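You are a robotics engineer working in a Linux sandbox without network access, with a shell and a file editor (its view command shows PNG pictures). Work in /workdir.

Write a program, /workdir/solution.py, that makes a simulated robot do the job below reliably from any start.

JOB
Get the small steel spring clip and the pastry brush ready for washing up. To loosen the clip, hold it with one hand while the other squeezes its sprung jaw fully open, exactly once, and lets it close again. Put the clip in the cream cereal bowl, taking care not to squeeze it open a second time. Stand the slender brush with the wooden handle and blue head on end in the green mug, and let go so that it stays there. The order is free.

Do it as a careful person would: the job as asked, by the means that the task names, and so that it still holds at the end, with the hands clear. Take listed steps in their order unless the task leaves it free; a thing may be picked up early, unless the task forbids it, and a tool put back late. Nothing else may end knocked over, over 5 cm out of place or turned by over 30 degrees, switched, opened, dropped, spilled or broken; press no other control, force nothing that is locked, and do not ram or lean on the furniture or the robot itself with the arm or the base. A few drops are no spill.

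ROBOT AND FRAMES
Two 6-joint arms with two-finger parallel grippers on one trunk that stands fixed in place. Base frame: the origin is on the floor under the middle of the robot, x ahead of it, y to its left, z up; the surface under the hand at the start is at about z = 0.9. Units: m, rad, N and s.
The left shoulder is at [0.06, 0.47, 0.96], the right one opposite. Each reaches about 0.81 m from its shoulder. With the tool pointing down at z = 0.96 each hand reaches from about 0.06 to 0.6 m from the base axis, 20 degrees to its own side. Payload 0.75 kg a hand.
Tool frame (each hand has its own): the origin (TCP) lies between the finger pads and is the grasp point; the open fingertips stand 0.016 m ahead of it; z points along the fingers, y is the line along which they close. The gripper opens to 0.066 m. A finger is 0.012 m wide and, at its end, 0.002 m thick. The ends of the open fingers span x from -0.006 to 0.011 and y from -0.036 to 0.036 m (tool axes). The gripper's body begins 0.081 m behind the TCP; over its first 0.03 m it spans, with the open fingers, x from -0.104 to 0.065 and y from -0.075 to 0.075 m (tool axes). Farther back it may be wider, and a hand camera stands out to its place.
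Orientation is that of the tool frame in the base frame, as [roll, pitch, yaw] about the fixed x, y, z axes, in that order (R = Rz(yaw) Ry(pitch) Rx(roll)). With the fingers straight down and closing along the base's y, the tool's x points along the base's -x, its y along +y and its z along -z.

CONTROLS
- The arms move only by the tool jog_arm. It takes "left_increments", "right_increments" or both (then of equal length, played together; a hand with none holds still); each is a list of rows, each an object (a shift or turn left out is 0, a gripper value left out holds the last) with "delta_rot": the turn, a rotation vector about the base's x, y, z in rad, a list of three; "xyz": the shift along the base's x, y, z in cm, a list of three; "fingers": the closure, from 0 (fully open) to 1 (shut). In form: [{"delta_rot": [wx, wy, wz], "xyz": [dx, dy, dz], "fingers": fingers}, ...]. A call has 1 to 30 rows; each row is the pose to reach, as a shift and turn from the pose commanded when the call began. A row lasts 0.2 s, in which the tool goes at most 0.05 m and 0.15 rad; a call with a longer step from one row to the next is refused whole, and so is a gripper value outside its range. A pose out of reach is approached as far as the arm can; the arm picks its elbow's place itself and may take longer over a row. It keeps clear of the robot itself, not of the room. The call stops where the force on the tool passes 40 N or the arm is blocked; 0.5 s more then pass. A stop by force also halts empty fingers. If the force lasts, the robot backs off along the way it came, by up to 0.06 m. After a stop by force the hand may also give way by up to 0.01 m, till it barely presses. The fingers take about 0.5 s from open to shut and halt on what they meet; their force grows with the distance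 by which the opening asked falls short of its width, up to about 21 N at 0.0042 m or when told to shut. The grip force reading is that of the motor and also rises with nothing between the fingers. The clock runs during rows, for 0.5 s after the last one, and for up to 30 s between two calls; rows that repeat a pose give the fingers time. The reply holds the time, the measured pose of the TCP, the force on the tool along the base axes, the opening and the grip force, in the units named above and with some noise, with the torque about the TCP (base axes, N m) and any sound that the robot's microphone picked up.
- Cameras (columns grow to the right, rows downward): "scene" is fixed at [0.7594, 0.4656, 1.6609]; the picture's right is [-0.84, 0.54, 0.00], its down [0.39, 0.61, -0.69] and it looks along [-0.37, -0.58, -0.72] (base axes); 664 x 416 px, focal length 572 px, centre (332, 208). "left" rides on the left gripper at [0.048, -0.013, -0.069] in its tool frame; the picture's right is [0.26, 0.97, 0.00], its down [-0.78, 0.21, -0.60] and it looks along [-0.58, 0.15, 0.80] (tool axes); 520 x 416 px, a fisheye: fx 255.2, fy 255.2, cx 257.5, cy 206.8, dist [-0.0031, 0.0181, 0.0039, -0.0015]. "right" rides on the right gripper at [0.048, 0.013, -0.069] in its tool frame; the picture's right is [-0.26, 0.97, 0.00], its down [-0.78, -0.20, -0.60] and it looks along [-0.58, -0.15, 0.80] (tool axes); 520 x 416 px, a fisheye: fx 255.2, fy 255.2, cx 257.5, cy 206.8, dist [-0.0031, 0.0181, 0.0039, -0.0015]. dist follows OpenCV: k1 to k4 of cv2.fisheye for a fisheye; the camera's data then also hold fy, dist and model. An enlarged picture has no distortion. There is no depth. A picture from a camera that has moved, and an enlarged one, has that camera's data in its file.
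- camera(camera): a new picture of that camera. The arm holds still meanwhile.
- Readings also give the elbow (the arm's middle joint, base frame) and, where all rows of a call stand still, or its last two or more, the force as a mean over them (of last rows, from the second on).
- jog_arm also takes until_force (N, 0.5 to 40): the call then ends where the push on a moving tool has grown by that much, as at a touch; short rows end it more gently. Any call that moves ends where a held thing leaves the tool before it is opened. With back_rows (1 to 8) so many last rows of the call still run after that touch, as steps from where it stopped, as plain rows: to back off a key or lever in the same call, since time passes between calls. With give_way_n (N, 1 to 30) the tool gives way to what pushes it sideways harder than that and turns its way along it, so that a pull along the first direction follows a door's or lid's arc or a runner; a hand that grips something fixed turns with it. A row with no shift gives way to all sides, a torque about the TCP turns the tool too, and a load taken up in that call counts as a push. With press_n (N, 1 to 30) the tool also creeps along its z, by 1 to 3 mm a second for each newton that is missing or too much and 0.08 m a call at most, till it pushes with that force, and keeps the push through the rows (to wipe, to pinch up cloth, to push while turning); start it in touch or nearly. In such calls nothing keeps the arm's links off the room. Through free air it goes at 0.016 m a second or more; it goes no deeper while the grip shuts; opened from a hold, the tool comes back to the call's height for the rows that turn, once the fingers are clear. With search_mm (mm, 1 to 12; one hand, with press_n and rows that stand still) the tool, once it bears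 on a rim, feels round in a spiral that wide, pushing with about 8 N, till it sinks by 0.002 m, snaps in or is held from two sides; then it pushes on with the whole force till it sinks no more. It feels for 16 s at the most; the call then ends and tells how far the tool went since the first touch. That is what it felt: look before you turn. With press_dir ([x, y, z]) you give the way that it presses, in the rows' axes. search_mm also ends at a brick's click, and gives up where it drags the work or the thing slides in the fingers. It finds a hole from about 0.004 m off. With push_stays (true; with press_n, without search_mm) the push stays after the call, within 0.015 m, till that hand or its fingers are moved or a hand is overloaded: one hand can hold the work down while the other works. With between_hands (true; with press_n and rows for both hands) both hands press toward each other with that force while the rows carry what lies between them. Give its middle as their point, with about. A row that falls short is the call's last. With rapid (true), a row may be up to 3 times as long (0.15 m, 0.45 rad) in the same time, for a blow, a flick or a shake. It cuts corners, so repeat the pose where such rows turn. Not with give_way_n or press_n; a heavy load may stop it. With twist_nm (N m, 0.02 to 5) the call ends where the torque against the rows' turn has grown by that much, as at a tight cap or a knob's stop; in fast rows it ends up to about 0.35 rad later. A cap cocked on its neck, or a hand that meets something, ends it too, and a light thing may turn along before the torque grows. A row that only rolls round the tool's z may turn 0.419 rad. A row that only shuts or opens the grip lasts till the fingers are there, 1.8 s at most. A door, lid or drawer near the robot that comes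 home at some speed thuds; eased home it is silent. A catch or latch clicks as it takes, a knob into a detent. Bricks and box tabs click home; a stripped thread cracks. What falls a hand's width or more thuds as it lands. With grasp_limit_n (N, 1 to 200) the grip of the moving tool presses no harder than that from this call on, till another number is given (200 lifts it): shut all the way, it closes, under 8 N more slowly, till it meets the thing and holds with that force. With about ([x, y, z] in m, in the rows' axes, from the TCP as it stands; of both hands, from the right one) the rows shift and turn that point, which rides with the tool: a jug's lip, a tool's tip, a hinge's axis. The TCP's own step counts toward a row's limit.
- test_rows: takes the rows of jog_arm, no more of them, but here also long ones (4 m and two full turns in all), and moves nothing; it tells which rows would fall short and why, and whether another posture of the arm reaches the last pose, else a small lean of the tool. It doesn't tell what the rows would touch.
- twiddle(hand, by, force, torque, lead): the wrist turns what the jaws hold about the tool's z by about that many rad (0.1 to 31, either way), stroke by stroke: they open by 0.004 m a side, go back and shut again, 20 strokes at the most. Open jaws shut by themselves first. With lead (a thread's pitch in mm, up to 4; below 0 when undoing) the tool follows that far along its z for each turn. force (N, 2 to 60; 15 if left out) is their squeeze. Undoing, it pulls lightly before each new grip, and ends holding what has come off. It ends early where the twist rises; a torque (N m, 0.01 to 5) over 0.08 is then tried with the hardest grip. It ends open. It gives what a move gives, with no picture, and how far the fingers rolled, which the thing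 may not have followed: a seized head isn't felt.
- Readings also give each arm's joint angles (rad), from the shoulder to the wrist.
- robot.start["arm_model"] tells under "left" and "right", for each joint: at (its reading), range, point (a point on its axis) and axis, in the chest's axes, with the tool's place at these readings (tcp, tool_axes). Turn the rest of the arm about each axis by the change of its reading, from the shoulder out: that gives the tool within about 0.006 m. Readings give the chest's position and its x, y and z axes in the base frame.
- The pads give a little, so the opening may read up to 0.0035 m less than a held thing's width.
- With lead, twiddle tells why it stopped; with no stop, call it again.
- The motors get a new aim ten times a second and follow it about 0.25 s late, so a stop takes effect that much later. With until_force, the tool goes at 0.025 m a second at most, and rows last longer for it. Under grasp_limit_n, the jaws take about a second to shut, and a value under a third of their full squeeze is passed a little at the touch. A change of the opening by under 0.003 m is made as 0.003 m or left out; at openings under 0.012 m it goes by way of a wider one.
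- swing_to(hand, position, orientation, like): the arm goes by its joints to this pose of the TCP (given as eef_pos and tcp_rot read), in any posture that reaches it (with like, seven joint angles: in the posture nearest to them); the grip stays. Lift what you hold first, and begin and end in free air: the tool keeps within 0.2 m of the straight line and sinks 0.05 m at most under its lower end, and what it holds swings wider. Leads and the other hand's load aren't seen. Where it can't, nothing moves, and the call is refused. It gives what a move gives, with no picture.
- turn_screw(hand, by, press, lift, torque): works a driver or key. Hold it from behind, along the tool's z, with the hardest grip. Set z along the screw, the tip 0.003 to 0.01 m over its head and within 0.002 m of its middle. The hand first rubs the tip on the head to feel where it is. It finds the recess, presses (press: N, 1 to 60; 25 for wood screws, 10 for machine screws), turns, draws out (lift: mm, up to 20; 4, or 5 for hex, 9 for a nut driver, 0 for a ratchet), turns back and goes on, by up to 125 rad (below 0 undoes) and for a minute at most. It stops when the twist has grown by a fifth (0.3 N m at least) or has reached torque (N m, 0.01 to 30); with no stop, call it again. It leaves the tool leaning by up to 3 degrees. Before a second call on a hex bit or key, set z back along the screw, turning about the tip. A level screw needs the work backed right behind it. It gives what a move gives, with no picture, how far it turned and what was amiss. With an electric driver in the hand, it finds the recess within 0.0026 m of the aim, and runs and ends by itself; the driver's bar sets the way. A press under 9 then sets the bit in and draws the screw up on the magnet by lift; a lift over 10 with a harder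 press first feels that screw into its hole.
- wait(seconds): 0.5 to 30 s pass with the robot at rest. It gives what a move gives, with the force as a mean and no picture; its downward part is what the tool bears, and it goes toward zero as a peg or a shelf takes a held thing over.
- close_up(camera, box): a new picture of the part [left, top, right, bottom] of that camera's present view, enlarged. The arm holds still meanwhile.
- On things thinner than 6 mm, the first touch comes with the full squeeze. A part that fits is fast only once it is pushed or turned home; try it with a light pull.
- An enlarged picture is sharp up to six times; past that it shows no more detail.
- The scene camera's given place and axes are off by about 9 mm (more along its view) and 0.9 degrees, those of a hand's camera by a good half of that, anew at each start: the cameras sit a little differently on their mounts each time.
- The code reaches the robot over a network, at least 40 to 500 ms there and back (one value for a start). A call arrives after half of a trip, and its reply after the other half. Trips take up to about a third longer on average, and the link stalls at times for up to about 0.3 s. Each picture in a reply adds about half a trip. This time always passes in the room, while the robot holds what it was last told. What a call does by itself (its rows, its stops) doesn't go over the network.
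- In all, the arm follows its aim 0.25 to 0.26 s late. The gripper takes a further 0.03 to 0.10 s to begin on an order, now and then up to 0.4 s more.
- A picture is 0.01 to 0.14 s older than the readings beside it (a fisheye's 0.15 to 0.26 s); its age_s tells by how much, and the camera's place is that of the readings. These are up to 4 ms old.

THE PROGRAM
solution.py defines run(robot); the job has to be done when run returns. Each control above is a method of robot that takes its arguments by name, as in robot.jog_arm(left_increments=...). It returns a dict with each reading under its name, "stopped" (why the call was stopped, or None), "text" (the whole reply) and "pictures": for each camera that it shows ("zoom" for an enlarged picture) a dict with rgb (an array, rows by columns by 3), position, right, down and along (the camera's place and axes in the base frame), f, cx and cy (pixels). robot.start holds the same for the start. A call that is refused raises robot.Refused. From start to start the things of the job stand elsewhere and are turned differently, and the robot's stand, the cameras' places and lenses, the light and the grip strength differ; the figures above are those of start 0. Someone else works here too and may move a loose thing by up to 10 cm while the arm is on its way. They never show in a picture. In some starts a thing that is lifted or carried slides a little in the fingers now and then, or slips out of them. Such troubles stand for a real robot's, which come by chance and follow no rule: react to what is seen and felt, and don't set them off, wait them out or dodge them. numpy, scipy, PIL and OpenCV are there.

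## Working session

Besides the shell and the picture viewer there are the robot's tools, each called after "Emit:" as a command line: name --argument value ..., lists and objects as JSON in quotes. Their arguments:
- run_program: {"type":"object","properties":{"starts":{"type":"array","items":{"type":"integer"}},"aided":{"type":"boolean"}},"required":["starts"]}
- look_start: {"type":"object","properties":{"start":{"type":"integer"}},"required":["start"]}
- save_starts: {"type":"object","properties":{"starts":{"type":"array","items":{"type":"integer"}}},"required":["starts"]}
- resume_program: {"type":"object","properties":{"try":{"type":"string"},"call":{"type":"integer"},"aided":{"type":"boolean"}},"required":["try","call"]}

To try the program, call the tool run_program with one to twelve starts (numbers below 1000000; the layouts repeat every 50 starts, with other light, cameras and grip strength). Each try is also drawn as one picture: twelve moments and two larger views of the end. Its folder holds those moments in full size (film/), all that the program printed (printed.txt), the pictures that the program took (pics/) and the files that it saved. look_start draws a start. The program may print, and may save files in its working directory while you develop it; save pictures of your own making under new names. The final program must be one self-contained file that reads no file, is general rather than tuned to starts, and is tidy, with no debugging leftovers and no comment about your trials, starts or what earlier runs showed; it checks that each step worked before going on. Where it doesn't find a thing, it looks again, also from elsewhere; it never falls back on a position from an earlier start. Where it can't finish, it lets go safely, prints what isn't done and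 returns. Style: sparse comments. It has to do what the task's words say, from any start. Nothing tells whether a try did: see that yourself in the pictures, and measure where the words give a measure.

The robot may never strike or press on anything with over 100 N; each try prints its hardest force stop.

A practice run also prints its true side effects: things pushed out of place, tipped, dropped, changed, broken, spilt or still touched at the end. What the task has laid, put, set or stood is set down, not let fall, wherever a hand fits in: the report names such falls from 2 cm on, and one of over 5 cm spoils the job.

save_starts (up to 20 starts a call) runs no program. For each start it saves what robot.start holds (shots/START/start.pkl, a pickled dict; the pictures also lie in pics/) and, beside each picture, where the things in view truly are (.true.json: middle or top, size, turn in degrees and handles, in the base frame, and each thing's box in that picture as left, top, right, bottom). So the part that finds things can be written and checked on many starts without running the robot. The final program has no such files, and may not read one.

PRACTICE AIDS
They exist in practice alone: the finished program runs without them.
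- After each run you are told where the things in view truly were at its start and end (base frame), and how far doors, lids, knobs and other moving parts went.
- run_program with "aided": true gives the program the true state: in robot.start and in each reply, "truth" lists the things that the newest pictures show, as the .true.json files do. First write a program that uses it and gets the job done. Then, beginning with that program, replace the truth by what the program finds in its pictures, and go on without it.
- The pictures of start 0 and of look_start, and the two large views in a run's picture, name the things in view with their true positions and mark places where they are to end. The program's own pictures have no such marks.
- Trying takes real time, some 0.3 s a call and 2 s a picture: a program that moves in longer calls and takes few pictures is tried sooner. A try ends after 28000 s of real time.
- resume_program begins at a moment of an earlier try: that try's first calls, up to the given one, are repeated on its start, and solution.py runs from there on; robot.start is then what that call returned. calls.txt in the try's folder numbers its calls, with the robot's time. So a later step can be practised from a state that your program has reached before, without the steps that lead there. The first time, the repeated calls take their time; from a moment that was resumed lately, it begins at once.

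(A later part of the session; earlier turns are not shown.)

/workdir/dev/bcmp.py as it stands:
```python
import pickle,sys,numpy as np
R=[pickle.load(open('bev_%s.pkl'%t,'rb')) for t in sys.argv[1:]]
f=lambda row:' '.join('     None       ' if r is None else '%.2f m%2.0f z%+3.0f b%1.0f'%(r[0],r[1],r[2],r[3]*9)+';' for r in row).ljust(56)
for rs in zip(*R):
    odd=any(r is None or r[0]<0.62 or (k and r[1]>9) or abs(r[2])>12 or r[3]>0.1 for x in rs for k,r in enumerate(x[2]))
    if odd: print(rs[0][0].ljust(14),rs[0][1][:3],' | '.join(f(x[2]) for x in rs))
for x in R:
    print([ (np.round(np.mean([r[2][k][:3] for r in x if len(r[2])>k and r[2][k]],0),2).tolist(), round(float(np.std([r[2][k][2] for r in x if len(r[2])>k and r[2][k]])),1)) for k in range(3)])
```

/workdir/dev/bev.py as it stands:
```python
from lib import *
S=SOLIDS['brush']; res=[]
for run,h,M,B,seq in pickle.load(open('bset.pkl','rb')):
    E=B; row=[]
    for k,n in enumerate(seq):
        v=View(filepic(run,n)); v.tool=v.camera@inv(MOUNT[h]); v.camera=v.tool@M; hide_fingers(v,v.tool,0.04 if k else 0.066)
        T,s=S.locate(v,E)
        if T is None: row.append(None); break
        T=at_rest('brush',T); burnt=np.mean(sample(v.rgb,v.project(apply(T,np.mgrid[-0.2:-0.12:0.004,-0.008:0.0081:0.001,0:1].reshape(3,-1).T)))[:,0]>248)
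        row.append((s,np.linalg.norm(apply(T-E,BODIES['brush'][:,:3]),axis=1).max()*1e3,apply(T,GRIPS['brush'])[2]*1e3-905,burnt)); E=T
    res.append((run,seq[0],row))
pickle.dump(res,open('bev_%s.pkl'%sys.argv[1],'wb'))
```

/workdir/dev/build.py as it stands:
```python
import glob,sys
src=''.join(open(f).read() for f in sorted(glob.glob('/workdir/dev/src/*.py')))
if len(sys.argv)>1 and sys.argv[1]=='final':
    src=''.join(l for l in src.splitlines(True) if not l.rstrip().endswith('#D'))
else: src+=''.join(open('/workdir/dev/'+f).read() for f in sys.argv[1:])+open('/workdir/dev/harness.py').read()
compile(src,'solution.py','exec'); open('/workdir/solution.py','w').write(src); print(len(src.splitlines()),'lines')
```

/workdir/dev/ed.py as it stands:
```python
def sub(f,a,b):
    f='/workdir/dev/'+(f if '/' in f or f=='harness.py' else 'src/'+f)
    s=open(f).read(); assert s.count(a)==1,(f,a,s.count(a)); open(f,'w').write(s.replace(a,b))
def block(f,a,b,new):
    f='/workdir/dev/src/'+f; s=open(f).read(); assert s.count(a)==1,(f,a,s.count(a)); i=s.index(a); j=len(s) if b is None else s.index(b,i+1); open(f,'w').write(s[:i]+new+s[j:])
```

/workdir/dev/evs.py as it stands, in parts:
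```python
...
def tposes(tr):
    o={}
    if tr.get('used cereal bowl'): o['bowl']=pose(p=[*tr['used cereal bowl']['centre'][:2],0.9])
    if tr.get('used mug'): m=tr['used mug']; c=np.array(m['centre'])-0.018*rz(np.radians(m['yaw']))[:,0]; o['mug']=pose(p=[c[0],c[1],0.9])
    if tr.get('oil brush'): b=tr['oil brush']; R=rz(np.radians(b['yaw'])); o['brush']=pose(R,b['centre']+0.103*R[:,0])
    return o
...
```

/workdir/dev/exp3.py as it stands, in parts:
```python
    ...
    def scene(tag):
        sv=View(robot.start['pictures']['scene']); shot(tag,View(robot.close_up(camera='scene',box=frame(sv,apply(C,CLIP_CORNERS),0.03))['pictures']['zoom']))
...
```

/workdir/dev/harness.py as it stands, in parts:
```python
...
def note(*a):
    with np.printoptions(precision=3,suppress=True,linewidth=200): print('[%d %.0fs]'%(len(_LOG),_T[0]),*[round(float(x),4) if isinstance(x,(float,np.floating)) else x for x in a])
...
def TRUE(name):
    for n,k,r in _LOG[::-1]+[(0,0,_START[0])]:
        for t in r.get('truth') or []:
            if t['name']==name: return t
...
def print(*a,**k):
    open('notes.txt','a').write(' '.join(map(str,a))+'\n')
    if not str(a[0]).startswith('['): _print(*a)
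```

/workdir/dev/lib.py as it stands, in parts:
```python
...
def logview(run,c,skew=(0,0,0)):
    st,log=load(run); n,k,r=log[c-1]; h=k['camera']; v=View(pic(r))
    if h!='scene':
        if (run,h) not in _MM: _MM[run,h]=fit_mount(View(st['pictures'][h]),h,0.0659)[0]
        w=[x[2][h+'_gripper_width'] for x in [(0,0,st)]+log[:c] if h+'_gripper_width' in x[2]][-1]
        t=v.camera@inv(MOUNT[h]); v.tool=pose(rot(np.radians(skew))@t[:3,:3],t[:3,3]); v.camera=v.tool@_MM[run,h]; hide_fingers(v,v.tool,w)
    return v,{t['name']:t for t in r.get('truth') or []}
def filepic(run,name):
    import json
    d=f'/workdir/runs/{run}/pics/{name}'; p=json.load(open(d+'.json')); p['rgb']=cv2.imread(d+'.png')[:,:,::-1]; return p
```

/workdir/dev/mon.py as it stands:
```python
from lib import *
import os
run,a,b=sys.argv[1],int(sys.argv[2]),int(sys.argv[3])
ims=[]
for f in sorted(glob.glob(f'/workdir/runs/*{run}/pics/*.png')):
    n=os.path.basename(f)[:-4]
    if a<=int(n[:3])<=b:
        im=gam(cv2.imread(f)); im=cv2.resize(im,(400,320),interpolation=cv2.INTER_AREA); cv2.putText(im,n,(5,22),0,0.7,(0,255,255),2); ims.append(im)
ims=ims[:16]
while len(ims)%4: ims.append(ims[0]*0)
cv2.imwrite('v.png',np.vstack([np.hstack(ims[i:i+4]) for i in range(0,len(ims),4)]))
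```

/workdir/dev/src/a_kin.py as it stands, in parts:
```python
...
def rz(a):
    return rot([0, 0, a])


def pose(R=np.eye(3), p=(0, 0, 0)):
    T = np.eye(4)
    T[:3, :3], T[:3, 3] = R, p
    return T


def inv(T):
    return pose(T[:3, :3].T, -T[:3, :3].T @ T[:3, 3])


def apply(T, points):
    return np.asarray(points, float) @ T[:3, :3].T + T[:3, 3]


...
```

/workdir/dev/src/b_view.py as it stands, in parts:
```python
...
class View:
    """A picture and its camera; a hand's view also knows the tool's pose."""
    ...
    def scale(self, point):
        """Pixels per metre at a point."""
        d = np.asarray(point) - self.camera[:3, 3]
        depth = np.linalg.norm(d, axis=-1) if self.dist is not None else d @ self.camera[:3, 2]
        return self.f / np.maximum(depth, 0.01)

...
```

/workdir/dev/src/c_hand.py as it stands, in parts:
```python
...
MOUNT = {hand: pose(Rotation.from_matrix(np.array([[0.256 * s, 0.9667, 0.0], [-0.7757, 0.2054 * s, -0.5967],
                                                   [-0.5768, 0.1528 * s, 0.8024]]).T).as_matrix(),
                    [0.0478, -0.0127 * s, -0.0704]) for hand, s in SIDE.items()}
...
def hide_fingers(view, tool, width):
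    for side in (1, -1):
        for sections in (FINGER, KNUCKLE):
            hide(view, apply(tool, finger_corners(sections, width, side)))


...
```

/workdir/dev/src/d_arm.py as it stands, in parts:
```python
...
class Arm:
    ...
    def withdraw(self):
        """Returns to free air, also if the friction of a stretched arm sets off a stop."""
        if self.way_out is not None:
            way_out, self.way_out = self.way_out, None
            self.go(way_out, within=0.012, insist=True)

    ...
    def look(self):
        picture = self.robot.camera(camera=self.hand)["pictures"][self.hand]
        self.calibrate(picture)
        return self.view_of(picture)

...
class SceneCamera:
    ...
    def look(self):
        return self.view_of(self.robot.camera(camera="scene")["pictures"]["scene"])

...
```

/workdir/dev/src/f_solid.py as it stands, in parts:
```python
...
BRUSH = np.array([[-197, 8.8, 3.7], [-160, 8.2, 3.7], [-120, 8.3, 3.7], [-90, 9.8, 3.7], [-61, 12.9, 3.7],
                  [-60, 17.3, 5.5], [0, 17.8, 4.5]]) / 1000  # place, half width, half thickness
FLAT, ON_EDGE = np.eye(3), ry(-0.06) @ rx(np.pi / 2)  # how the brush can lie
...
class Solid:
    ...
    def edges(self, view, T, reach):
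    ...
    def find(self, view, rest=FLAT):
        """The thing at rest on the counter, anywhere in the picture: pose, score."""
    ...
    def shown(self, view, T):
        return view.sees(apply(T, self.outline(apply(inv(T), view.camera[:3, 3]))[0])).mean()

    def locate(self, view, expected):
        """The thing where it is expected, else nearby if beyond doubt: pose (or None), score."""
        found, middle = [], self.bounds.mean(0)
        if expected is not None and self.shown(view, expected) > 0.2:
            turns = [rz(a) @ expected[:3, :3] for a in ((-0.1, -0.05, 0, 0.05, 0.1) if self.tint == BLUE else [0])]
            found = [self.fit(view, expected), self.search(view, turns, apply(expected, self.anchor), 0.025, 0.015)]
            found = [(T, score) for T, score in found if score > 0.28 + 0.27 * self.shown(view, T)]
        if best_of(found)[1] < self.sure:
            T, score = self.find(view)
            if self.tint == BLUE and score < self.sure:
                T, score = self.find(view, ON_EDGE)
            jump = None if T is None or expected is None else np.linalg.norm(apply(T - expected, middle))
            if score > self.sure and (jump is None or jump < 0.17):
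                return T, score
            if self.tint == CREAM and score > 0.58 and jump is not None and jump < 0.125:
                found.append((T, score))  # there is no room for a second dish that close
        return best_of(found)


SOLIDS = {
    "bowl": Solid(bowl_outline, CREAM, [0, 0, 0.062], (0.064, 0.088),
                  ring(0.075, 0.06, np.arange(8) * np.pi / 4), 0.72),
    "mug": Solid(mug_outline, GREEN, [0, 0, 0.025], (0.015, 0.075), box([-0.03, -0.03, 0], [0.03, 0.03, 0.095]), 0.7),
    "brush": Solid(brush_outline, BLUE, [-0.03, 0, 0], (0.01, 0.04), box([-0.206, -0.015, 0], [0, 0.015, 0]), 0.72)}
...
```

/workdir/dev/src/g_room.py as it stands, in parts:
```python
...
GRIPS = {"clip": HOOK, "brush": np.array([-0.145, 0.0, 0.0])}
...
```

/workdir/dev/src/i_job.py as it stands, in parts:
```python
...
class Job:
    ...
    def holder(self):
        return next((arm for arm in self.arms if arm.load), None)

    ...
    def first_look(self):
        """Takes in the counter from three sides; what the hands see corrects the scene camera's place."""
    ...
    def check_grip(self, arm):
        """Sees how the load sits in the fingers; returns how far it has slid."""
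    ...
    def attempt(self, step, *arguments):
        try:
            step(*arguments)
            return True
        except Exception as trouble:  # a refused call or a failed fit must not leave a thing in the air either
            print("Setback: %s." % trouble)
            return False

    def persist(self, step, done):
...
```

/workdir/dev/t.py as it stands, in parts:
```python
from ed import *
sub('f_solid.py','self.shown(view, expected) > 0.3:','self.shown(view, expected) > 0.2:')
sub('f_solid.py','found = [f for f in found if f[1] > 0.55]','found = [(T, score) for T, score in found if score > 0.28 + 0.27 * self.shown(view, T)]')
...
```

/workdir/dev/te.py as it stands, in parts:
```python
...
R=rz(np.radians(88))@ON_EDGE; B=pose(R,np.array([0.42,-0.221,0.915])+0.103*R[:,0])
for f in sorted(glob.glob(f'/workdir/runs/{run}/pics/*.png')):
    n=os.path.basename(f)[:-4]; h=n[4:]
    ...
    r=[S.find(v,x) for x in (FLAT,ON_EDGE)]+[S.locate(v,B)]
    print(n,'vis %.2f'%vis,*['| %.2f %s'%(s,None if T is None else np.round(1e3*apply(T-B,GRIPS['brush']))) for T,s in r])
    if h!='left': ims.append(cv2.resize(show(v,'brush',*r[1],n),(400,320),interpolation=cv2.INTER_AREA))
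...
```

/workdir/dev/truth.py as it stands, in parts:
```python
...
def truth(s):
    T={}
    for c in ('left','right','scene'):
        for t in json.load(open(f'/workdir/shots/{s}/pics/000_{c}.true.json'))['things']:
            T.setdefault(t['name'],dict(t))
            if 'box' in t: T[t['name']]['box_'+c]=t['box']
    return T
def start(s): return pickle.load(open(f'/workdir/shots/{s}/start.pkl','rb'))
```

View /workdir/dev/v.png

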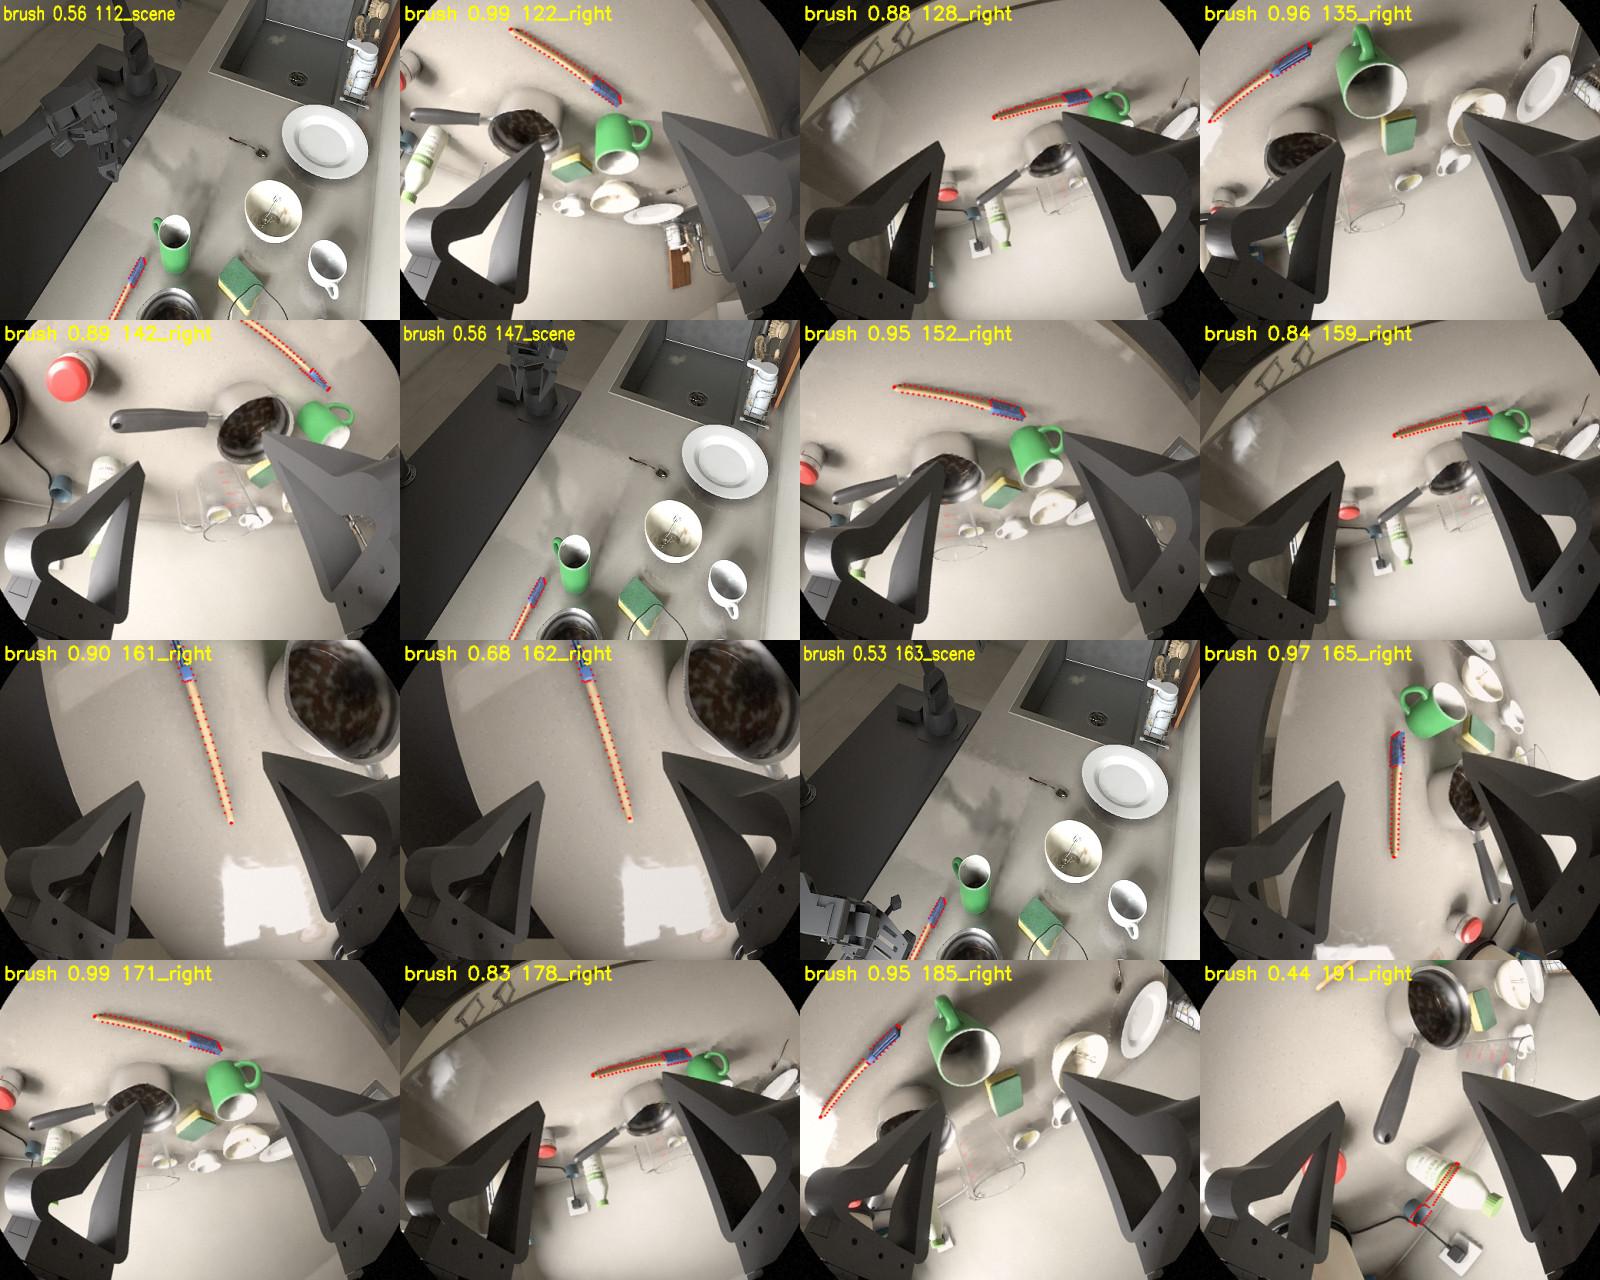

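```bash
cd /workdir/dev; export OMP_NUM_THREADS=1 OPENBLAS_NUM_THREADS=1; cat > te2.py <<'E'
from evall import *
S=SOLIDS['brush']; m=S.bounds.mean(0); n=0; hi=[]
for d in sorted(glob.glob('/workdir/runs/02[0-8]_*')+glob.glob('/workdir/runs/030_*')):
    run=os.path.basename(d); s=int(run.split('start')[1]); P=tposes(truth(s%50))
    if 'brush' not in P: continue
    for f in sorted(glob.glob(d+'/pics/*.png'))[:7]:
        nm=os.path.basename(f)[:-4]; c=nm[4:]
        if c=='zoom' or nm=='000_scene': continue
        v=View(filepic(run,nm))
        if c!='scene': v.tool=v.camera@inv(MOUNT[c]); hide_fingers(v,v.tool,0.0659)
        T,a=S.find(v); n+=1
        if a>=S.sure: continue
        T,b=S.find(v,ON_EDGE); hi.append(b)
        if b>0.62: print(run,nm,'flat %.2f edge %.2f'%(a,b),'off %.0f'%(1e3*np.linalg.norm(apply(T-P['brush'],m))),'vis %.2f'%S.shown(v,P['brush']),flush=True)
print(n,len(hi),np.sum(np.array(hi)>0.72))
E
timeout 560 python te2.py
cat > exp6.py <<'E'

def run(robot):
    job = Job(robot)
    job.squeezed = job.in_bowl = True
    job.run()
E
python build.py exp6.py
```

```text
020_start547 009_left flat 0.43 edge 0.65 off 843 vis 0.49
020_start608 009_left flat 0.59 edge 0.63 off 822 vis 0.55
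021_start215 009_left flat 0.49 edge 0.63 off 829 vis 0.15
022_start2103 009_left flat 0.51 edge 0.65 off 722 vis 0.00
022_start2306 000_left flat 0.71 edge 0.65 off 16 vis 0.75
022_start2509 009_left flat 0.57 edge 0.69 off 800 vis 0.00
022_start2610 009_left flat 0.58 edge 0.78 off 191 vis 1.00
022_start2711 009_left flat 0.68 edge 0.73 off 44 vis 0.65
024_start5108 000_right flat 0.64 edge 0.62 off 18 vis 0.51
024_start5108 009_left flat 0.44 edge 0.67 off 859 vis 0.51
025_start5993 005_right flat 0.71 edge 0.71 off 23 vis 0.98
025_start5993 009_left flat 0.71 edge 0.71 off 22 vis 0.78
026_start6236 000_left flat 0.70 edge 0.63 off 34 vis 0.62
026_start6286 000_left flat 0.70 edge 0.64 off 32 vis 0.63
027_start7310 009_left flat 0.60 edge 0.81 off 177 vis 0.72
030_start871209 009_left flat 0.48 edge 0.63 off 808 vis 0.00
660 202 3
1995 lines
```

Emit:
resume_program --try "030_start448816" --call 86 --aided true

```text
start 448816: the program ran to its end; ended at 258 s after 0 calls; force stops 0; side effects: none; picture: runs/031_start448816/film.png
truly, at the start (base frame, m): wire hanging clip middle [0.402, 0.089, 0.906], turned 138.0 degrees; clip jaw middle [0.418, 0.108, 0.925], turned to -20.0 degrees (shut -20.0, open 24.0); used cereal bowl middle [0.691, 0.106, 0.934], turned 84.0 degrees; oil brush middle [0.298, -0.096, 0.906], turned 100.0 degrees; used mug middle [0.474, -0.064, 0.947], turned 165.0 degrees; used teaspoon middle [0.56, 0.31, 0.907], turned -10.0 degrees; burnt milk pan middle [0.565, -0.3, 0.949], turned -82.0 degrees; cutlery unit drawer middle [0.498, 0.22, 0.777], slid to 0.0 (shut 0.0, open 0.565)
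truly, at the end (base frame, m): wire hanging clip middle [0.683, 0.111, 0.941], turned 141.0 degrees; clip jaw middle [0.685, 0.108, 0.91], turned to -20.0 degrees (shut -20.0, open 24.0); used cereal bowl middle [0.691, 0.106, 0.934], turned 84.0 degrees; oil brush middle [0.42, -0.221, 0.915], turned 88.0 degrees; mug top [0.491, -0.069, 0.907], turned 165.0 degrees; used mug middle [0.474, -0.064, 0.947], turned 165.0 degrees; burnt milk pan middle [0.565, -0.3, 0.949], turned -82.0 degrees; sponge middle [0.665, -0.065, 0.916]; cutlery unit drawer middle [0.498, 0.22, 0.777], slid to 0.0 (shut 0.0, open 0.565); used teaspoon middle [0.56, 0.31, 0.907], turned -10.0 degrees
truly, parts that move: clip jaw turns from -20 (shut) to 24 (open) degrees: -20 at the start, -20 to 24 on the way, -20 at the end; cutlery unit drawer slides from 0 (shut) to 565 (open) mm: 0 at the start, 0 to 0 on the way, 0 at the end; dial turns from 0 (shut) to 355 (open) degrees: 0 at the start, 0 to 0 on the way, 0 at the end; left china cupboard door turns from 0 (shut) to 108 (open) degrees: 0 at the start, 0 to 0 on the way, 0 at the end
Traceback (most recent call last):
  File "solution.py", line 1989, in run
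    try: _run(_Proxy(robot))
         ~~~~^^^^^^^^^^^^^^^
  File "solution.py", line 1942, in run
    job = Job(robot)
  File "solution.py", line 1433, in __init__
    self.room, self.scene = Room(), SceneCamera(robot)
                                    ~~~~~~~~~~~^^^^^^^
  File "solution.py", line 628, in __init__
    self.robot, self.lens = robot, View(robot.start["pictures"]["scene"])
                                        ~~~~~~~~~~~~~~~~~~~~~~~^^^^^^^^^
KeyError: 'scene'
```

```bash
cd /workdir/dev; cat > e1.py <<'E'
from ed import *
sub('f_solid.py','''                T, score = self.find(view, ON_EDGE)
''','''                T, score = self.find(view, ON_EDGE)
                score -= 0.1  # a slimmer outline matches by chance more easily
''')
E
python e1.py
cat > exp6.py <<'E'

def run(robot):
    robot.start["pictures"] = {c: robot.camera(camera=c)["pictures"][c] for c in ("scene", "left", "right")}
    job = Job(robot)
    job.squeezed = job.in_bowl = True
    job.run()
E
python build.py exp6.py
```

```text
1997 lines
```

Emit:
resume_program --try "030_start448816" --call 94 --aided true

```text
start 448816: the program ran to its end; ended at 486 s after 95 calls; force stops 0; side effects: none; picture: runs/032_start448816/film.png
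truly, at the start (base frame, m): wire hanging clip middle [0.402, 0.089, 0.906], turned 138.0 degrees; clip jaw middle [0.418, 0.108, 0.925], turned to -20.0 degrees (shut -20.0, open 24.0); used cereal bowl middle [0.691, 0.106, 0.934], turned 84.0 degrees; oil brush middle [0.298, -0.096, 0.906], turned 100.0 degrees; used mug middle [0.474, -0.064, 0.947], turned 165.0 degrees; used teaspoon middle [0.56, 0.31, 0.907], turned -10.0 degrees; burnt milk pan middle [0.565, -0.3, 0.949], turned -82.0 degrees; cutlery unit drawer middle [0.498, 0.22, 0.777], slid to 0.0 (shut 0.0, open 0.565)
truly, at the end (base frame, m): wire hanging clip middle [0.683, 0.111, 0.941], turned 141.0 degrees; clip jaw middle [0.685, 0.108, 0.91], turned to -20.0 degrees (shut -20.0, open 24.0); used cereal bowl middle [0.691, 0.106, 0.934], turned 84.0 degrees; oil brush middle [0.52, -0.071, 1.011], turned 176.0 degrees; mug top [0.491, -0.069, 0.907], turned 165.0 degrees; dial middle [0.565, -0.51, 0.948], turned to 0.0 degrees (shut 0.0, open 355.0); kitchen timer middle [0.565, -0.51, 0.917], turned -90.0 degrees; burnt milk pan middle [0.565, -0.3, 0.949], turned -82.0 degrees; used teaspoon middle [0.56, 0.31, 0.907], turned -10.0 degrees
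truly, parts that move: clip jaw turns from -20 (shut) to 24 (open) degrees: -20 at the start, -20 to -20 on the way, -20 at the end; cutlery unit drawer slides from 0 (shut) to 565 (open) mm: 0 at the start, 0 to 0 on the way, 0 at the end; dial turns from 0 (shut) to 355 (open) degrees: 0 at the start, 0 to 0 on the way, 0 at the end; kettle lid turns from 0 (shut) to 82 (open) degrees: -0 at the start, -0 to -0 on the way, -0 at the end
Setback: the brush lies otherwise than expected.
Setback: the brush lies otherwise than expected.
Setback: the brush lies otherwise than expected.
Setback: the brush lies otherwise than expected.
Setback: the brush lies otherwise than expected.
Done.
```

```bash
cd /workdir/dev; grep -v '\] go \|name' ../runs/032_start448816/notes.txt | cut -c1-200; cat > dm.py <<'E'
import sys,glob,cv2,numpy as np
fs=sorted(glob.glob(f'/workdir/runs/{sys.argv[1]}/dbg_*.jpg')); fs=[f for f in fs if any(t in f for t in sys.argv[2:])]
ims=[cv2.resize(cv2.imread(f),(360,288),interpolation=cv2.INTER_AREA) for f in fs][:25]
while len(ims)%5: ims.append(ims[0]*0)
cv2.imwrite('v.png',np.vstack([np.hstack(ims[i:i+5]) for i in range(0,len(ims),5)]))
E
python dm.py 032_start448816 sight hbrush
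```

```text
[6 296s] survey (0.45, -0.15, 0.0) {'bowl': array([0.674, 0.101, 0.9  ]), 'mug': array([ 0.476, -0.078,  0.9  ]), 'brush': array([ 0.424, -0.118,  0.905])} [-1.152 -0.049  0.   ]
[9 305s] survey (0.45, 0.15, 0.0) {'bowl': array([0.674, 0.101, 0.9  ])} [0.323 0.934 0.   ]
[9 305s] first [[-15.189 -27.145  -0.   ]
 [  2.908  -6.346   0.   ]
 [ 26.765   4.565   0.   ]
 [  2.041  -4.347  -0.   ]
 [  1.963  -4.426   0.   ]
 [-23.656  -1.24   -0.   ]] {'bowl': array([0.676, 0.097, 0.9  ]), 'mug': array([ 0.478, -0.082,  0.9  ]), 'brush': array([ 0.401, -0.119,  0.899])}
[9 305s] take brush False right 1.0285
[13 320s] update brush [21.705 13.368 65.655] [-0.113  0.124  0.843]
Setback: the brush lies otherwise than expected.
[13 320s] take brush False right 0.1048
[16 328s] update brush [  1.174 -18.035 -36.165] [-1.127 -1.171  0.275]
[20 335s] update brush [ 3.888 10.645 17.662] [-0.133  0.053 -0.355]
Setback: the brush lies otherwise than expected.
[21 339s] take brush False right 0.2655
[25 350s] update brush [ -3.938 -11.246 -16.034] [ 0.183 -1.145  0.134]
[29 357s] update brush [ 3.634 12.415 16.762] [-0.104  0.01  -0.329]
Setback: the brush lies otherwise than expected.
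[30 361s] take brush False right 0.2456
[34 370s] update brush [ -3.62  -12.48  -17.002] [ 0.217 -1.121  0.286]
[38 377s] update brush [ 3.459 11.854 16.108] [-0.216  0.08  -0.335]
Setback: the brush lies otherwise than expected.
[39 381s] take brush False right 0.2621
[43 391s] update brush [ -3.325 -11.635 -15.785] [ 0.149 -1.118  0.292]
[47 399s] update brush [ 3.125 12.873 17.29 ] [-0.295  0.126 -0.348]
Setback: the brush lies otherwise than expected.
[48 402s] take brush False right 0.2366
[52 412s] update brush [ -3.241 -13.    -17.041] [ 0.269 -1.121  0.318]
[56 419s] update brush [ 3.842 11.234 14.664] [-0.127 -0.024 -0.328]
[58 422s] update brush [ 0.434  0.014 -3.71 ] [-0.172  0.145  0.01 ]
[64 431s] closed 0.0079
[66 435s] bgrip 0.7026 (array([-6.076,  1.488,  5.811]), array([-0.007, -4.578, -0.338]))
[70 450s] update mug [16.46   7.353 -6.902] [ 0.115  0.36  -0.925]
[72 450s] watch [ -4.402  -3.638 140.43 ] [-9.989  2.319  0.397] ('TRUE tip', array([ -4.124,   3.225, 144.467]), 89, [1.04, 1.249])
[74 450s] scene -7.4877 1.1534 [ -4.734   3.305 143.214]
[78 458s] update mug [10.297 14.435  0.323] [ 0.075  0.315 -0.064]
[80 458s] watch [  1.108  -6.882 115.212] [-6.87   0.86   0.055] ('TRUE tip', array([ -2.26 ,  -1.341, 118.568]), 87, [1.013, 1.222])
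[82 458s] scene -5.0618 0.8358 [  0.801  -2.361 117.468]
[86 467s] low ('TRUE tip', array([-3.251,  1.345, 15.601]), 86, [0.91, 1.119])
[87 467s] update mug [-0.148  1.443  1.606] [-0.36   0.191 -0.098]
[92 478s] stood 0.829 [ 13.672 -15.021  61.345] [-0.303  0.084 -0.949] ('TRUE tip', array([-0.729,  0.326, 12.304]), 85, [0.907, 1.115])
[94 478s] stood 0.8666 [-8.213 32.687 27.816] [-0.38   0.324 -0.866] ('TRUE tip', array([-0.729,  0.326, 12.304]), 85, [0.907, 1.115])
Done.
[95 486s] cpu 60.1388
```

View /workdir/dev/v.png

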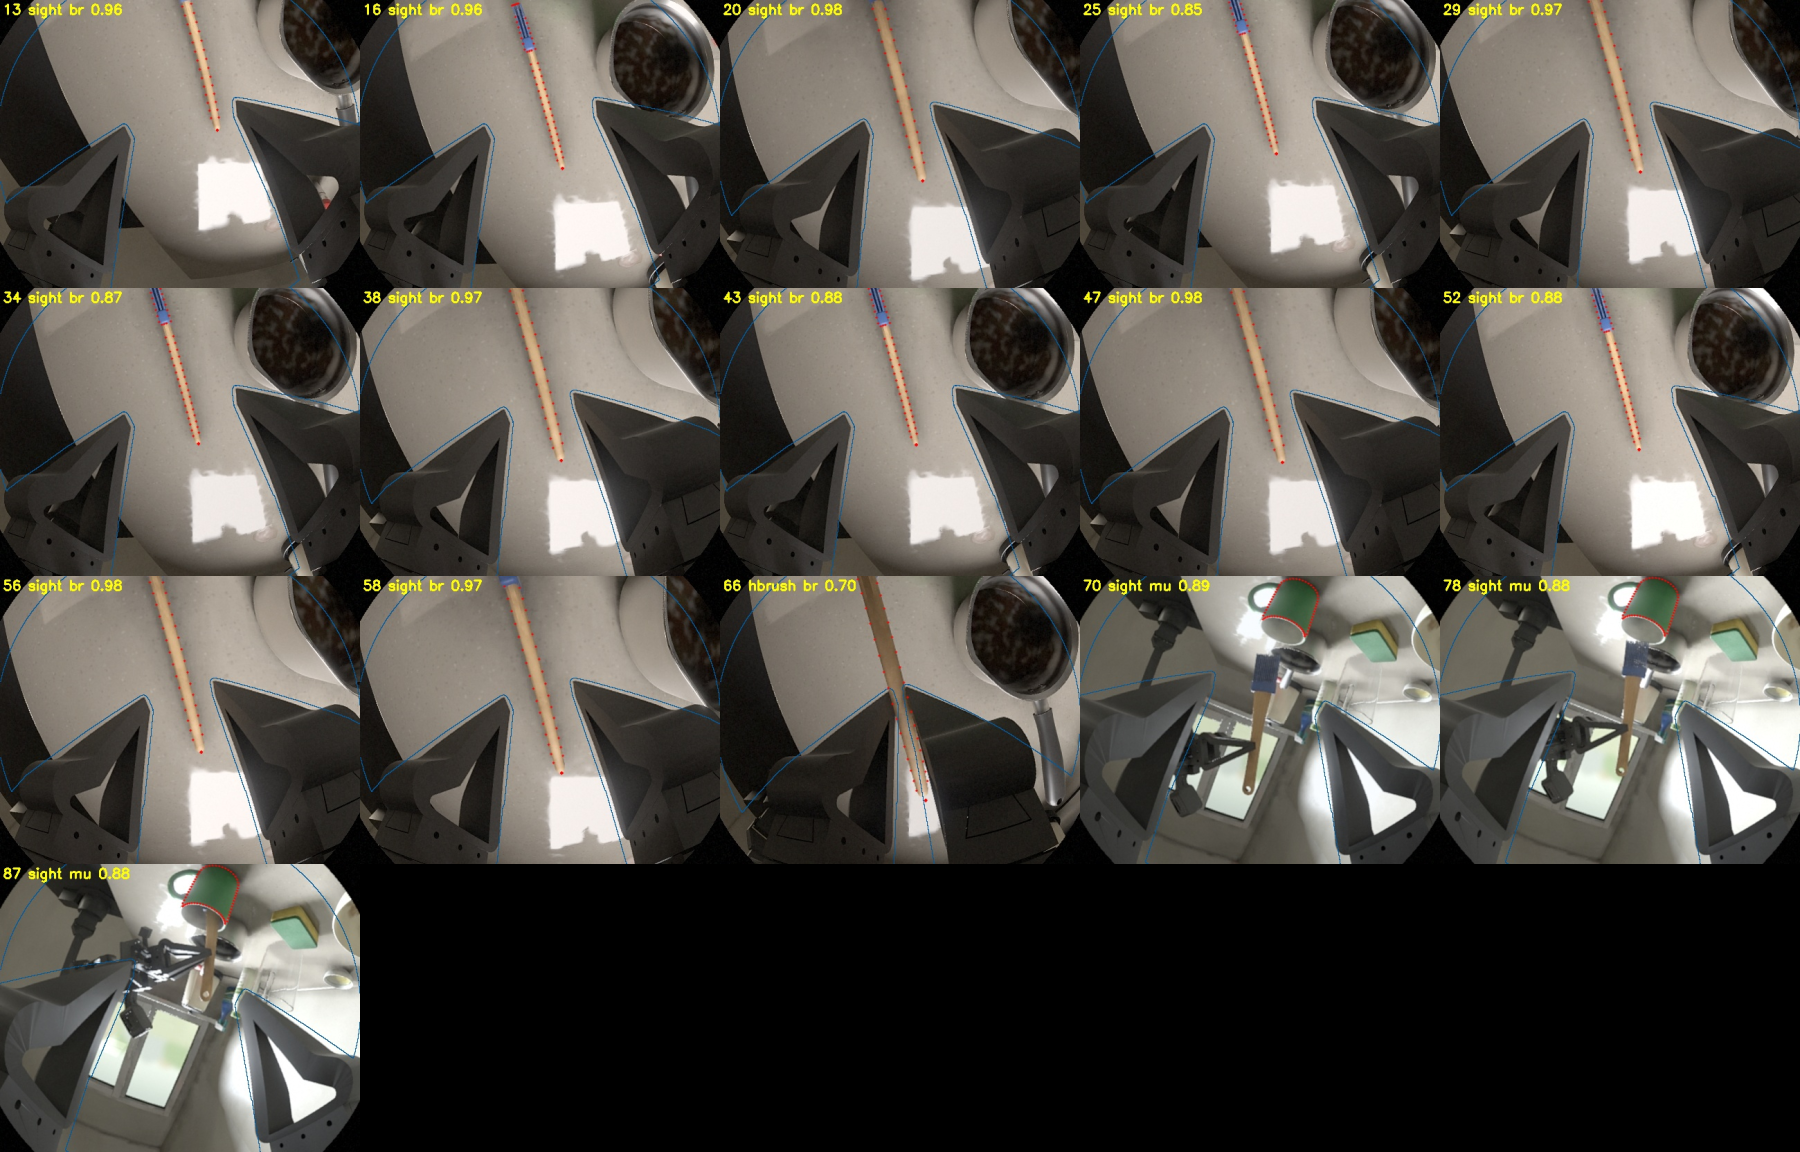

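```bash
cd /workdir/dev; export OMP_NUM_THREADS=1 OPENBLAS_NUM_THREADS=1; cat > te3.py <<'E'
from evs import *
import functools,lib
lib.load=functools.lru_cache(lib.load)
run='032_start448816'; S=SOLIDS['brush']
R=rz(np.radians(88))@ON_EDGE; B=pose(R,np.array([0.42,-0.221,0.915])+0.103*R[:,0])
V=[logview(run,c,(-1.15,0,0))[0] for c in (13,16,20,25,29,34,38,56,58)]
for t in (3.7,4.0,4.3,4.5,4.7,5.0):
    BRUSH[:5,2]=t/1e3
    print(t,*['%.2f z%+3.0f |'%(s,np.nan if T is None else 1e3*apply(T-B,GRIPS['brush'])[2]) for T,s in (S.locate(v,B) for v in V)])
# width profile seen in the nearest views, at the height of the full-length fit
BRUSH[:5,2]=4.4e-3
for v in (V[3],V[-1]):
    T,s=S.locate(v,B); p,n,ss,step,ti=S.edges(v,T,6); off=ss[step.argmax(1)]/v.scale(p)*1e3; k=23
    print(np.round((off[:k]+off[k:2*k])/2,1))
E
python te3.py; python bev.py t37; sed -i 's/^S=SOLIDS/BRUSH[:5,2]=float(sys.argv[2])\/1e3 if len(sys.argv)>2 else BRUSH[:5,2]\nS=SOLIDS/' bev.py; python bev.py t45 4.5; python bcmp.py new t37 t45 | tail -3
```

```text
3.7 0.97 z +7 | 0.96 z +7 | 0.98 z+25 | 0.85 z +9 | 0.97 z+25 | 0.87 z +9 | 0.97 z+25 | 0.98 z+24 | 0.60 z +6 |
4.0 0.99 z +7 | 0.96 z +7 | 0.99 z+17 | 0.85 z +9 | 0.99 z+16 | 0.87 z +9 | 0.99 z+17 | 0.99 z+16 | 0.60 z +6 |
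4.3 0.99 z +7 | 0.99 z +7 | 0.99 z +7 | 0.85 z +9 | 0.99 z +8 | 0.87 z +9 | 0.99 z +8 | 0.99 z +7 | 0.70 z +6 |
4.5 0.99 z +7 | 0.99 z +7 | 0.54 z +5 | 0.85 z +8 | 0.99 z +4 | 0.83 z +8 | 0.99 z +3 | 0.99 z +4 | 0.70 z +6 |
4.7 0.99 z +7 | 0.99 z +7 | 0.56 z +4 | 0.85 z +8 | 0.00 z+nan | 0.83 z +8 | 0.00 z+nan | 0.00 z+nan | 0.64 z +5 |
5.0 0.99 z +6 | 0.99 z +7 | 0.51 z +4 | 0.85 z +7 | 0.00 z+nan | 0.85 z +7 | 0.00 z+nan | 0.00 z+nan | 0.59 z +5 |
[ 0.   0.2  0.2  0.4  0.4  0.2  0.2  0.4  0.2  0.2  0.2  0.2  0.2  0.2  0.2  0.2  0.  -0.2 -0.6 -1.2  0.   0.4 -5.1]
[-0.3  0.   0.   0.  -0.1 -0.1 -0.3  0.   0.   0.   0.   0.   0.   0.  -0.2 -0.1  0.1 -0.  -3.2 -3.3 -3.4 -3.5 -3.6]
[([0.86, 14.89, 9.11], 4.3), ([0.84, 8.39, 5.95], 4.9), ([0.91, 3.41, 4.93], 3.6)]
[([0.86, 14.89, 9.11], 4.3), ([0.84, 8.39, 5.95], 4.9), ([0.91, 3.41, 4.93], 3.6)]
[([0.86, 14.82, 8.96], 4.2), ([0.84, 8.38, 5.56], 4.8), ([0.91, 3.88, 4.13], 3.8)]
```

```bash
cd /workdir/dev; sed -i '/^BRUSH = /s/3\.7\]/4.3]/g' src/f_solid.py; grep -n -A2 '^BRUSH = ' src/f_solid.py
cat > exp6.py <<'E'

def run(robot):
    robot.start["pictures"] = {c: robot.camera(camera=c)["pictures"][c] for c in ("scene", "left", "right")}
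    job = Job(robot)
    job.first_look()
    for takers in (job.arms[:1], job.arms):
        for _ in range(8):
            if not job.holder():
                job.attempt(job.brush_step)
                for arm in job.arms: arm.withdraw()
        job.check_grip(job.holder())
        job.attempt(job.lay, job.holder(), takers)
        job.scene.look(); note('laid', TRUE('oil brush'))
    job.persist(job.brush_step, lambda: job.in_mug)
    print(job.in_mug)
E
python build.py exp6.py
```

```text
9:BRUSH = np.array([[-197, 8.8, 4.3], [-160, 8.2, 4.3], [-120, 8.3, 4.3], [-90, 9.8, 4.3], [-61, 12.9, 4.3],
10-                  [-60, 17.3, 5.5], [0, 17.8, 4.5]]) / 1000  # place, half width, half thickness
11-FLAT, ON_EDGE = np.eye(3), ry(-0.06) @ rx(np.pi / 2)  # how the brush can lie
2006 lines
```

Emit:
resume_program --try "030_start448816" --call 94 --aided true

```text
start 448816: the program ran to its end; ended at 531 s after 120 calls; force stops 0; side effects: none; picture: runs/033_start448816/film.png
truly, at the start (base frame, m): wire hanging clip middle [0.402, 0.089, 0.906], turned 138.0 degrees; clip jaw middle [0.418, 0.108, 0.925], turned to -20.0 degrees (shut -20.0, open 24.0); used cereal bowl middle [0.691, 0.106, 0.934], turned 84.0 degrees; oil brush middle [0.298, -0.096, 0.906], turned 100.0 degrees; used mug middle [0.474, -0.064, 0.947], turned 165.0 degrees; used teaspoon middle [0.56, 0.31, 0.907], turned -10.0 degrees; burnt milk pan middle [0.565, -0.3, 0.949], turned -82.0 degrees; cutlery unit drawer middle [0.498, 0.22, 0.777], slid to 0.0 (shut 0.0, open 0.565)
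truly, at the end (base frame, m): wire hanging clip middle [0.683, 0.111, 0.941], turned 141.0 degrees; clip jaw middle [0.685, 0.108, 0.91], turned to -20.0 degrees (shut -20.0, open 24.0); used cereal bowl middle [0.691, 0.106, 0.934], turned 84.0 degrees; oil brush middle [0.496, -0.04, 1.011], turned -102.0 degrees; mug top [0.491, -0.069, 0.907], turned 165.0 degrees; used mug middle [0.474, -0.064, 0.947], turned 165.0 degrees; used teaspoon middle [0.56, 0.31, 0.907], turned -10.0 degrees; sponge middle [0.665, -0.065, 0.916]; dial middle [0.565, -0.51, 0.948], turned to 0.0 degrees (shut 0.0, open 355.0); kitchen timer middle [0.565, -0.51, 0.917], turned -90.0 degrees; burnt milk pan middle [0.565, -0.3, 0.949], turned -82.0 degrees; measuring jug middle [0.735, -0.2, 0.972], turned -70.0 degrees
truly, parts that move: clip jaw turns from -20 (shut) to 24 (open) degrees: -20 at the start, -20 to -20 on the way, -20 at the end; cutlery unit drawer slides from 0 (shut) to 565 (open) mm: 0 at the start, 0 to 0 on the way, 0 at the end; dial turns from 0 (shut) to 355 (open) degrees: 0 at the start, 0 to 0 on the way, 0 at the end
True
```

```bash
cd /workdir/dev; grep -v '\] go \|name.*name' ../runs/033_start448816/notes.txt | cut -c1-190 | tail -n +9; python mon.py 990118 62 92; ls ../runs/030_start990118/film; cat ../runs/030_start990118/calls.txt | awk '$1>48 && $1<76{printf "%s %s %s | ", $1,$2,$4}'
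```

```text
[9 302s] take brush False right 0.824
[13 314s] update brush [20.801  0.316 41.705] [0.028 0.083 0.541]
[17 321s] update brush [  2.102  -7.437 -13.634] [ 0.212 -0.407 -0.254]
[19 323s] update brush [ 0.787 -2.068 -3.894] [ 0.004  0.067 -0.166]
[24 331s] closed 0.0079
[26 335s] bgrip 0.6083 (array([-18.663,   0.992,  -6.778]), array([ -0.143, -11.443,  -1.477]))
[40 379s] laid {'name': 'oil brush', 'centre': [0.34, 0.105, 0.915], 'size': [0.206, 0.036, 0.011], 'yaw': 48.0, 'tilt': 90, 'foot_top_z': [0.89, 0.94], 'handles': [[0.314, 0.077, 0.912]]}
[40 379s] take brush False right -0.0544
[44 390s] update brush [11.216 13.011  1.502] [-1.439 -2.021 -3.179]
[49 399s] update brush [1.797 1.811 0.321] [-1.909 -2.072 -0.797]
[51 401s] update brush [5.712 4.314 8.978] [-0.413  0.589  0.001]
[56 409s] closed 0.0079
[58 413s] bgrip 0.7023 (array([ 0.644,  0.289, 11.146]), array([ 0.008, -0.002, -0.154]))
[71 448s] laid {'name': 'oil brush', 'centre': [0.341, 0.058, 0.915], 'size': [0.206, 0.036, 0.011], 'yaw': 44.0, 'tilt': 90, 'foot_top_z': [0.89, 0.94], 'handles': [[0.312, 0.031, 0.912]]}
[71 448s] take brush False right -0.048
[75 459s] update brush [-7.852 -7.811  0.852] [-3.897 -0.573  0.518]
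[80 468s] update brush [ 1.247  0.903 -2.93 ] [-1.96  -2.244 -1.269]
[83 472s] update brush [6.    3.99  8.541] [-0.452  0.553 -0.116]
[89 481s] closed 0.0079
[91 485s] bgrip 0.7855 (array([-16.29 ,  -0.21 ,   5.224]), array([0.002, 2.256, 0.968]))
[96 501s] update mug [16.784  4.981 -8.134] [ 0.596  1.067 -0.436]
[98 501s] watch [ -7.644  13.596 122.619] [-3.287 -1.098 -7.201] ('TRUE tip', array([ -5.601,   4.017, 119.328]), 91, [1.017, 1.226])
[100 501s] scene 7.7469 1.1925 [ -5.343   7.15  118.992]
[103 507s] update mug [  5.86   -5.376 -13.567] [ 0.358  0.548 -0.668]
[105 507s] watch [ -0.937   4.154 119.449] [-0.921 -0.512 -0.548] ('TRUE tip', array([ -0.424,  -1.133, 117.871]), 93, [1.012, 1.221])
[107 507s] scene 5.9545 0.9368 [  0.904  -0.799 116.705]
[111 516s] low ('TRUE tip', array([-4.368, -2.605, 16.568]), 93, [0.911, 1.119])
[112 516s] update mug [ 0.209 -0.854 -0.784] [0.583 0.462 0.058]
[118 528s] stood 0.9544 [-19.366  33.696 -19.914] [-0.083 -0.269 -0.96 ] ('TRUE tip', array([-3.368, -0.605, 12.568]), 93, [0.907, 1.115])
[120 528s] stood 0.7353 [-48.162  70.624  22.846] [-0.417  0.274 -0.867] ('TRUE tip', array([-3.368, -0.605, 12.568]), 93, [0.907, 1.115])
True
[120 528s] cpu 51.8334
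00_0s.png
01_18s.png
02_31s.png
03_48s.png
04_77s.png
05_102s.png
06_119s.png
07_156s.png
08_189s.png
09_239s.png
10_270s.png
11_301s.png
49 126.5 jog_arm | 50 129.6 jog_arm | 51 132.7 jog_arm | 52 138.4 jog_arm | 53 138.6 close_up | 54 156.0 jog_arm | 55 156.2 camera | 56 156.5 close_up | 57 164.9 jog_arm | 58 168.0 jog_arm | 59 168.2 camera | 60 168.5 close_up | 61 178.2 jog_arm | 62 180.1 jog_arm | 63 182.2 jog_arm | 64 184.4 jog_arm | 65 188.9 jog_arm | 66 192.6 jog_arm | 67 195.5 jog_arm | 68 195.7 camera | 69 196.0 close_up | 70 214.8 jog_arm | 71 219.5 jog_arm | 72 221.6 jog_arm | 73 221.7 camera | 74 222.3 camera | 75 224.8 jog_arm | 
```

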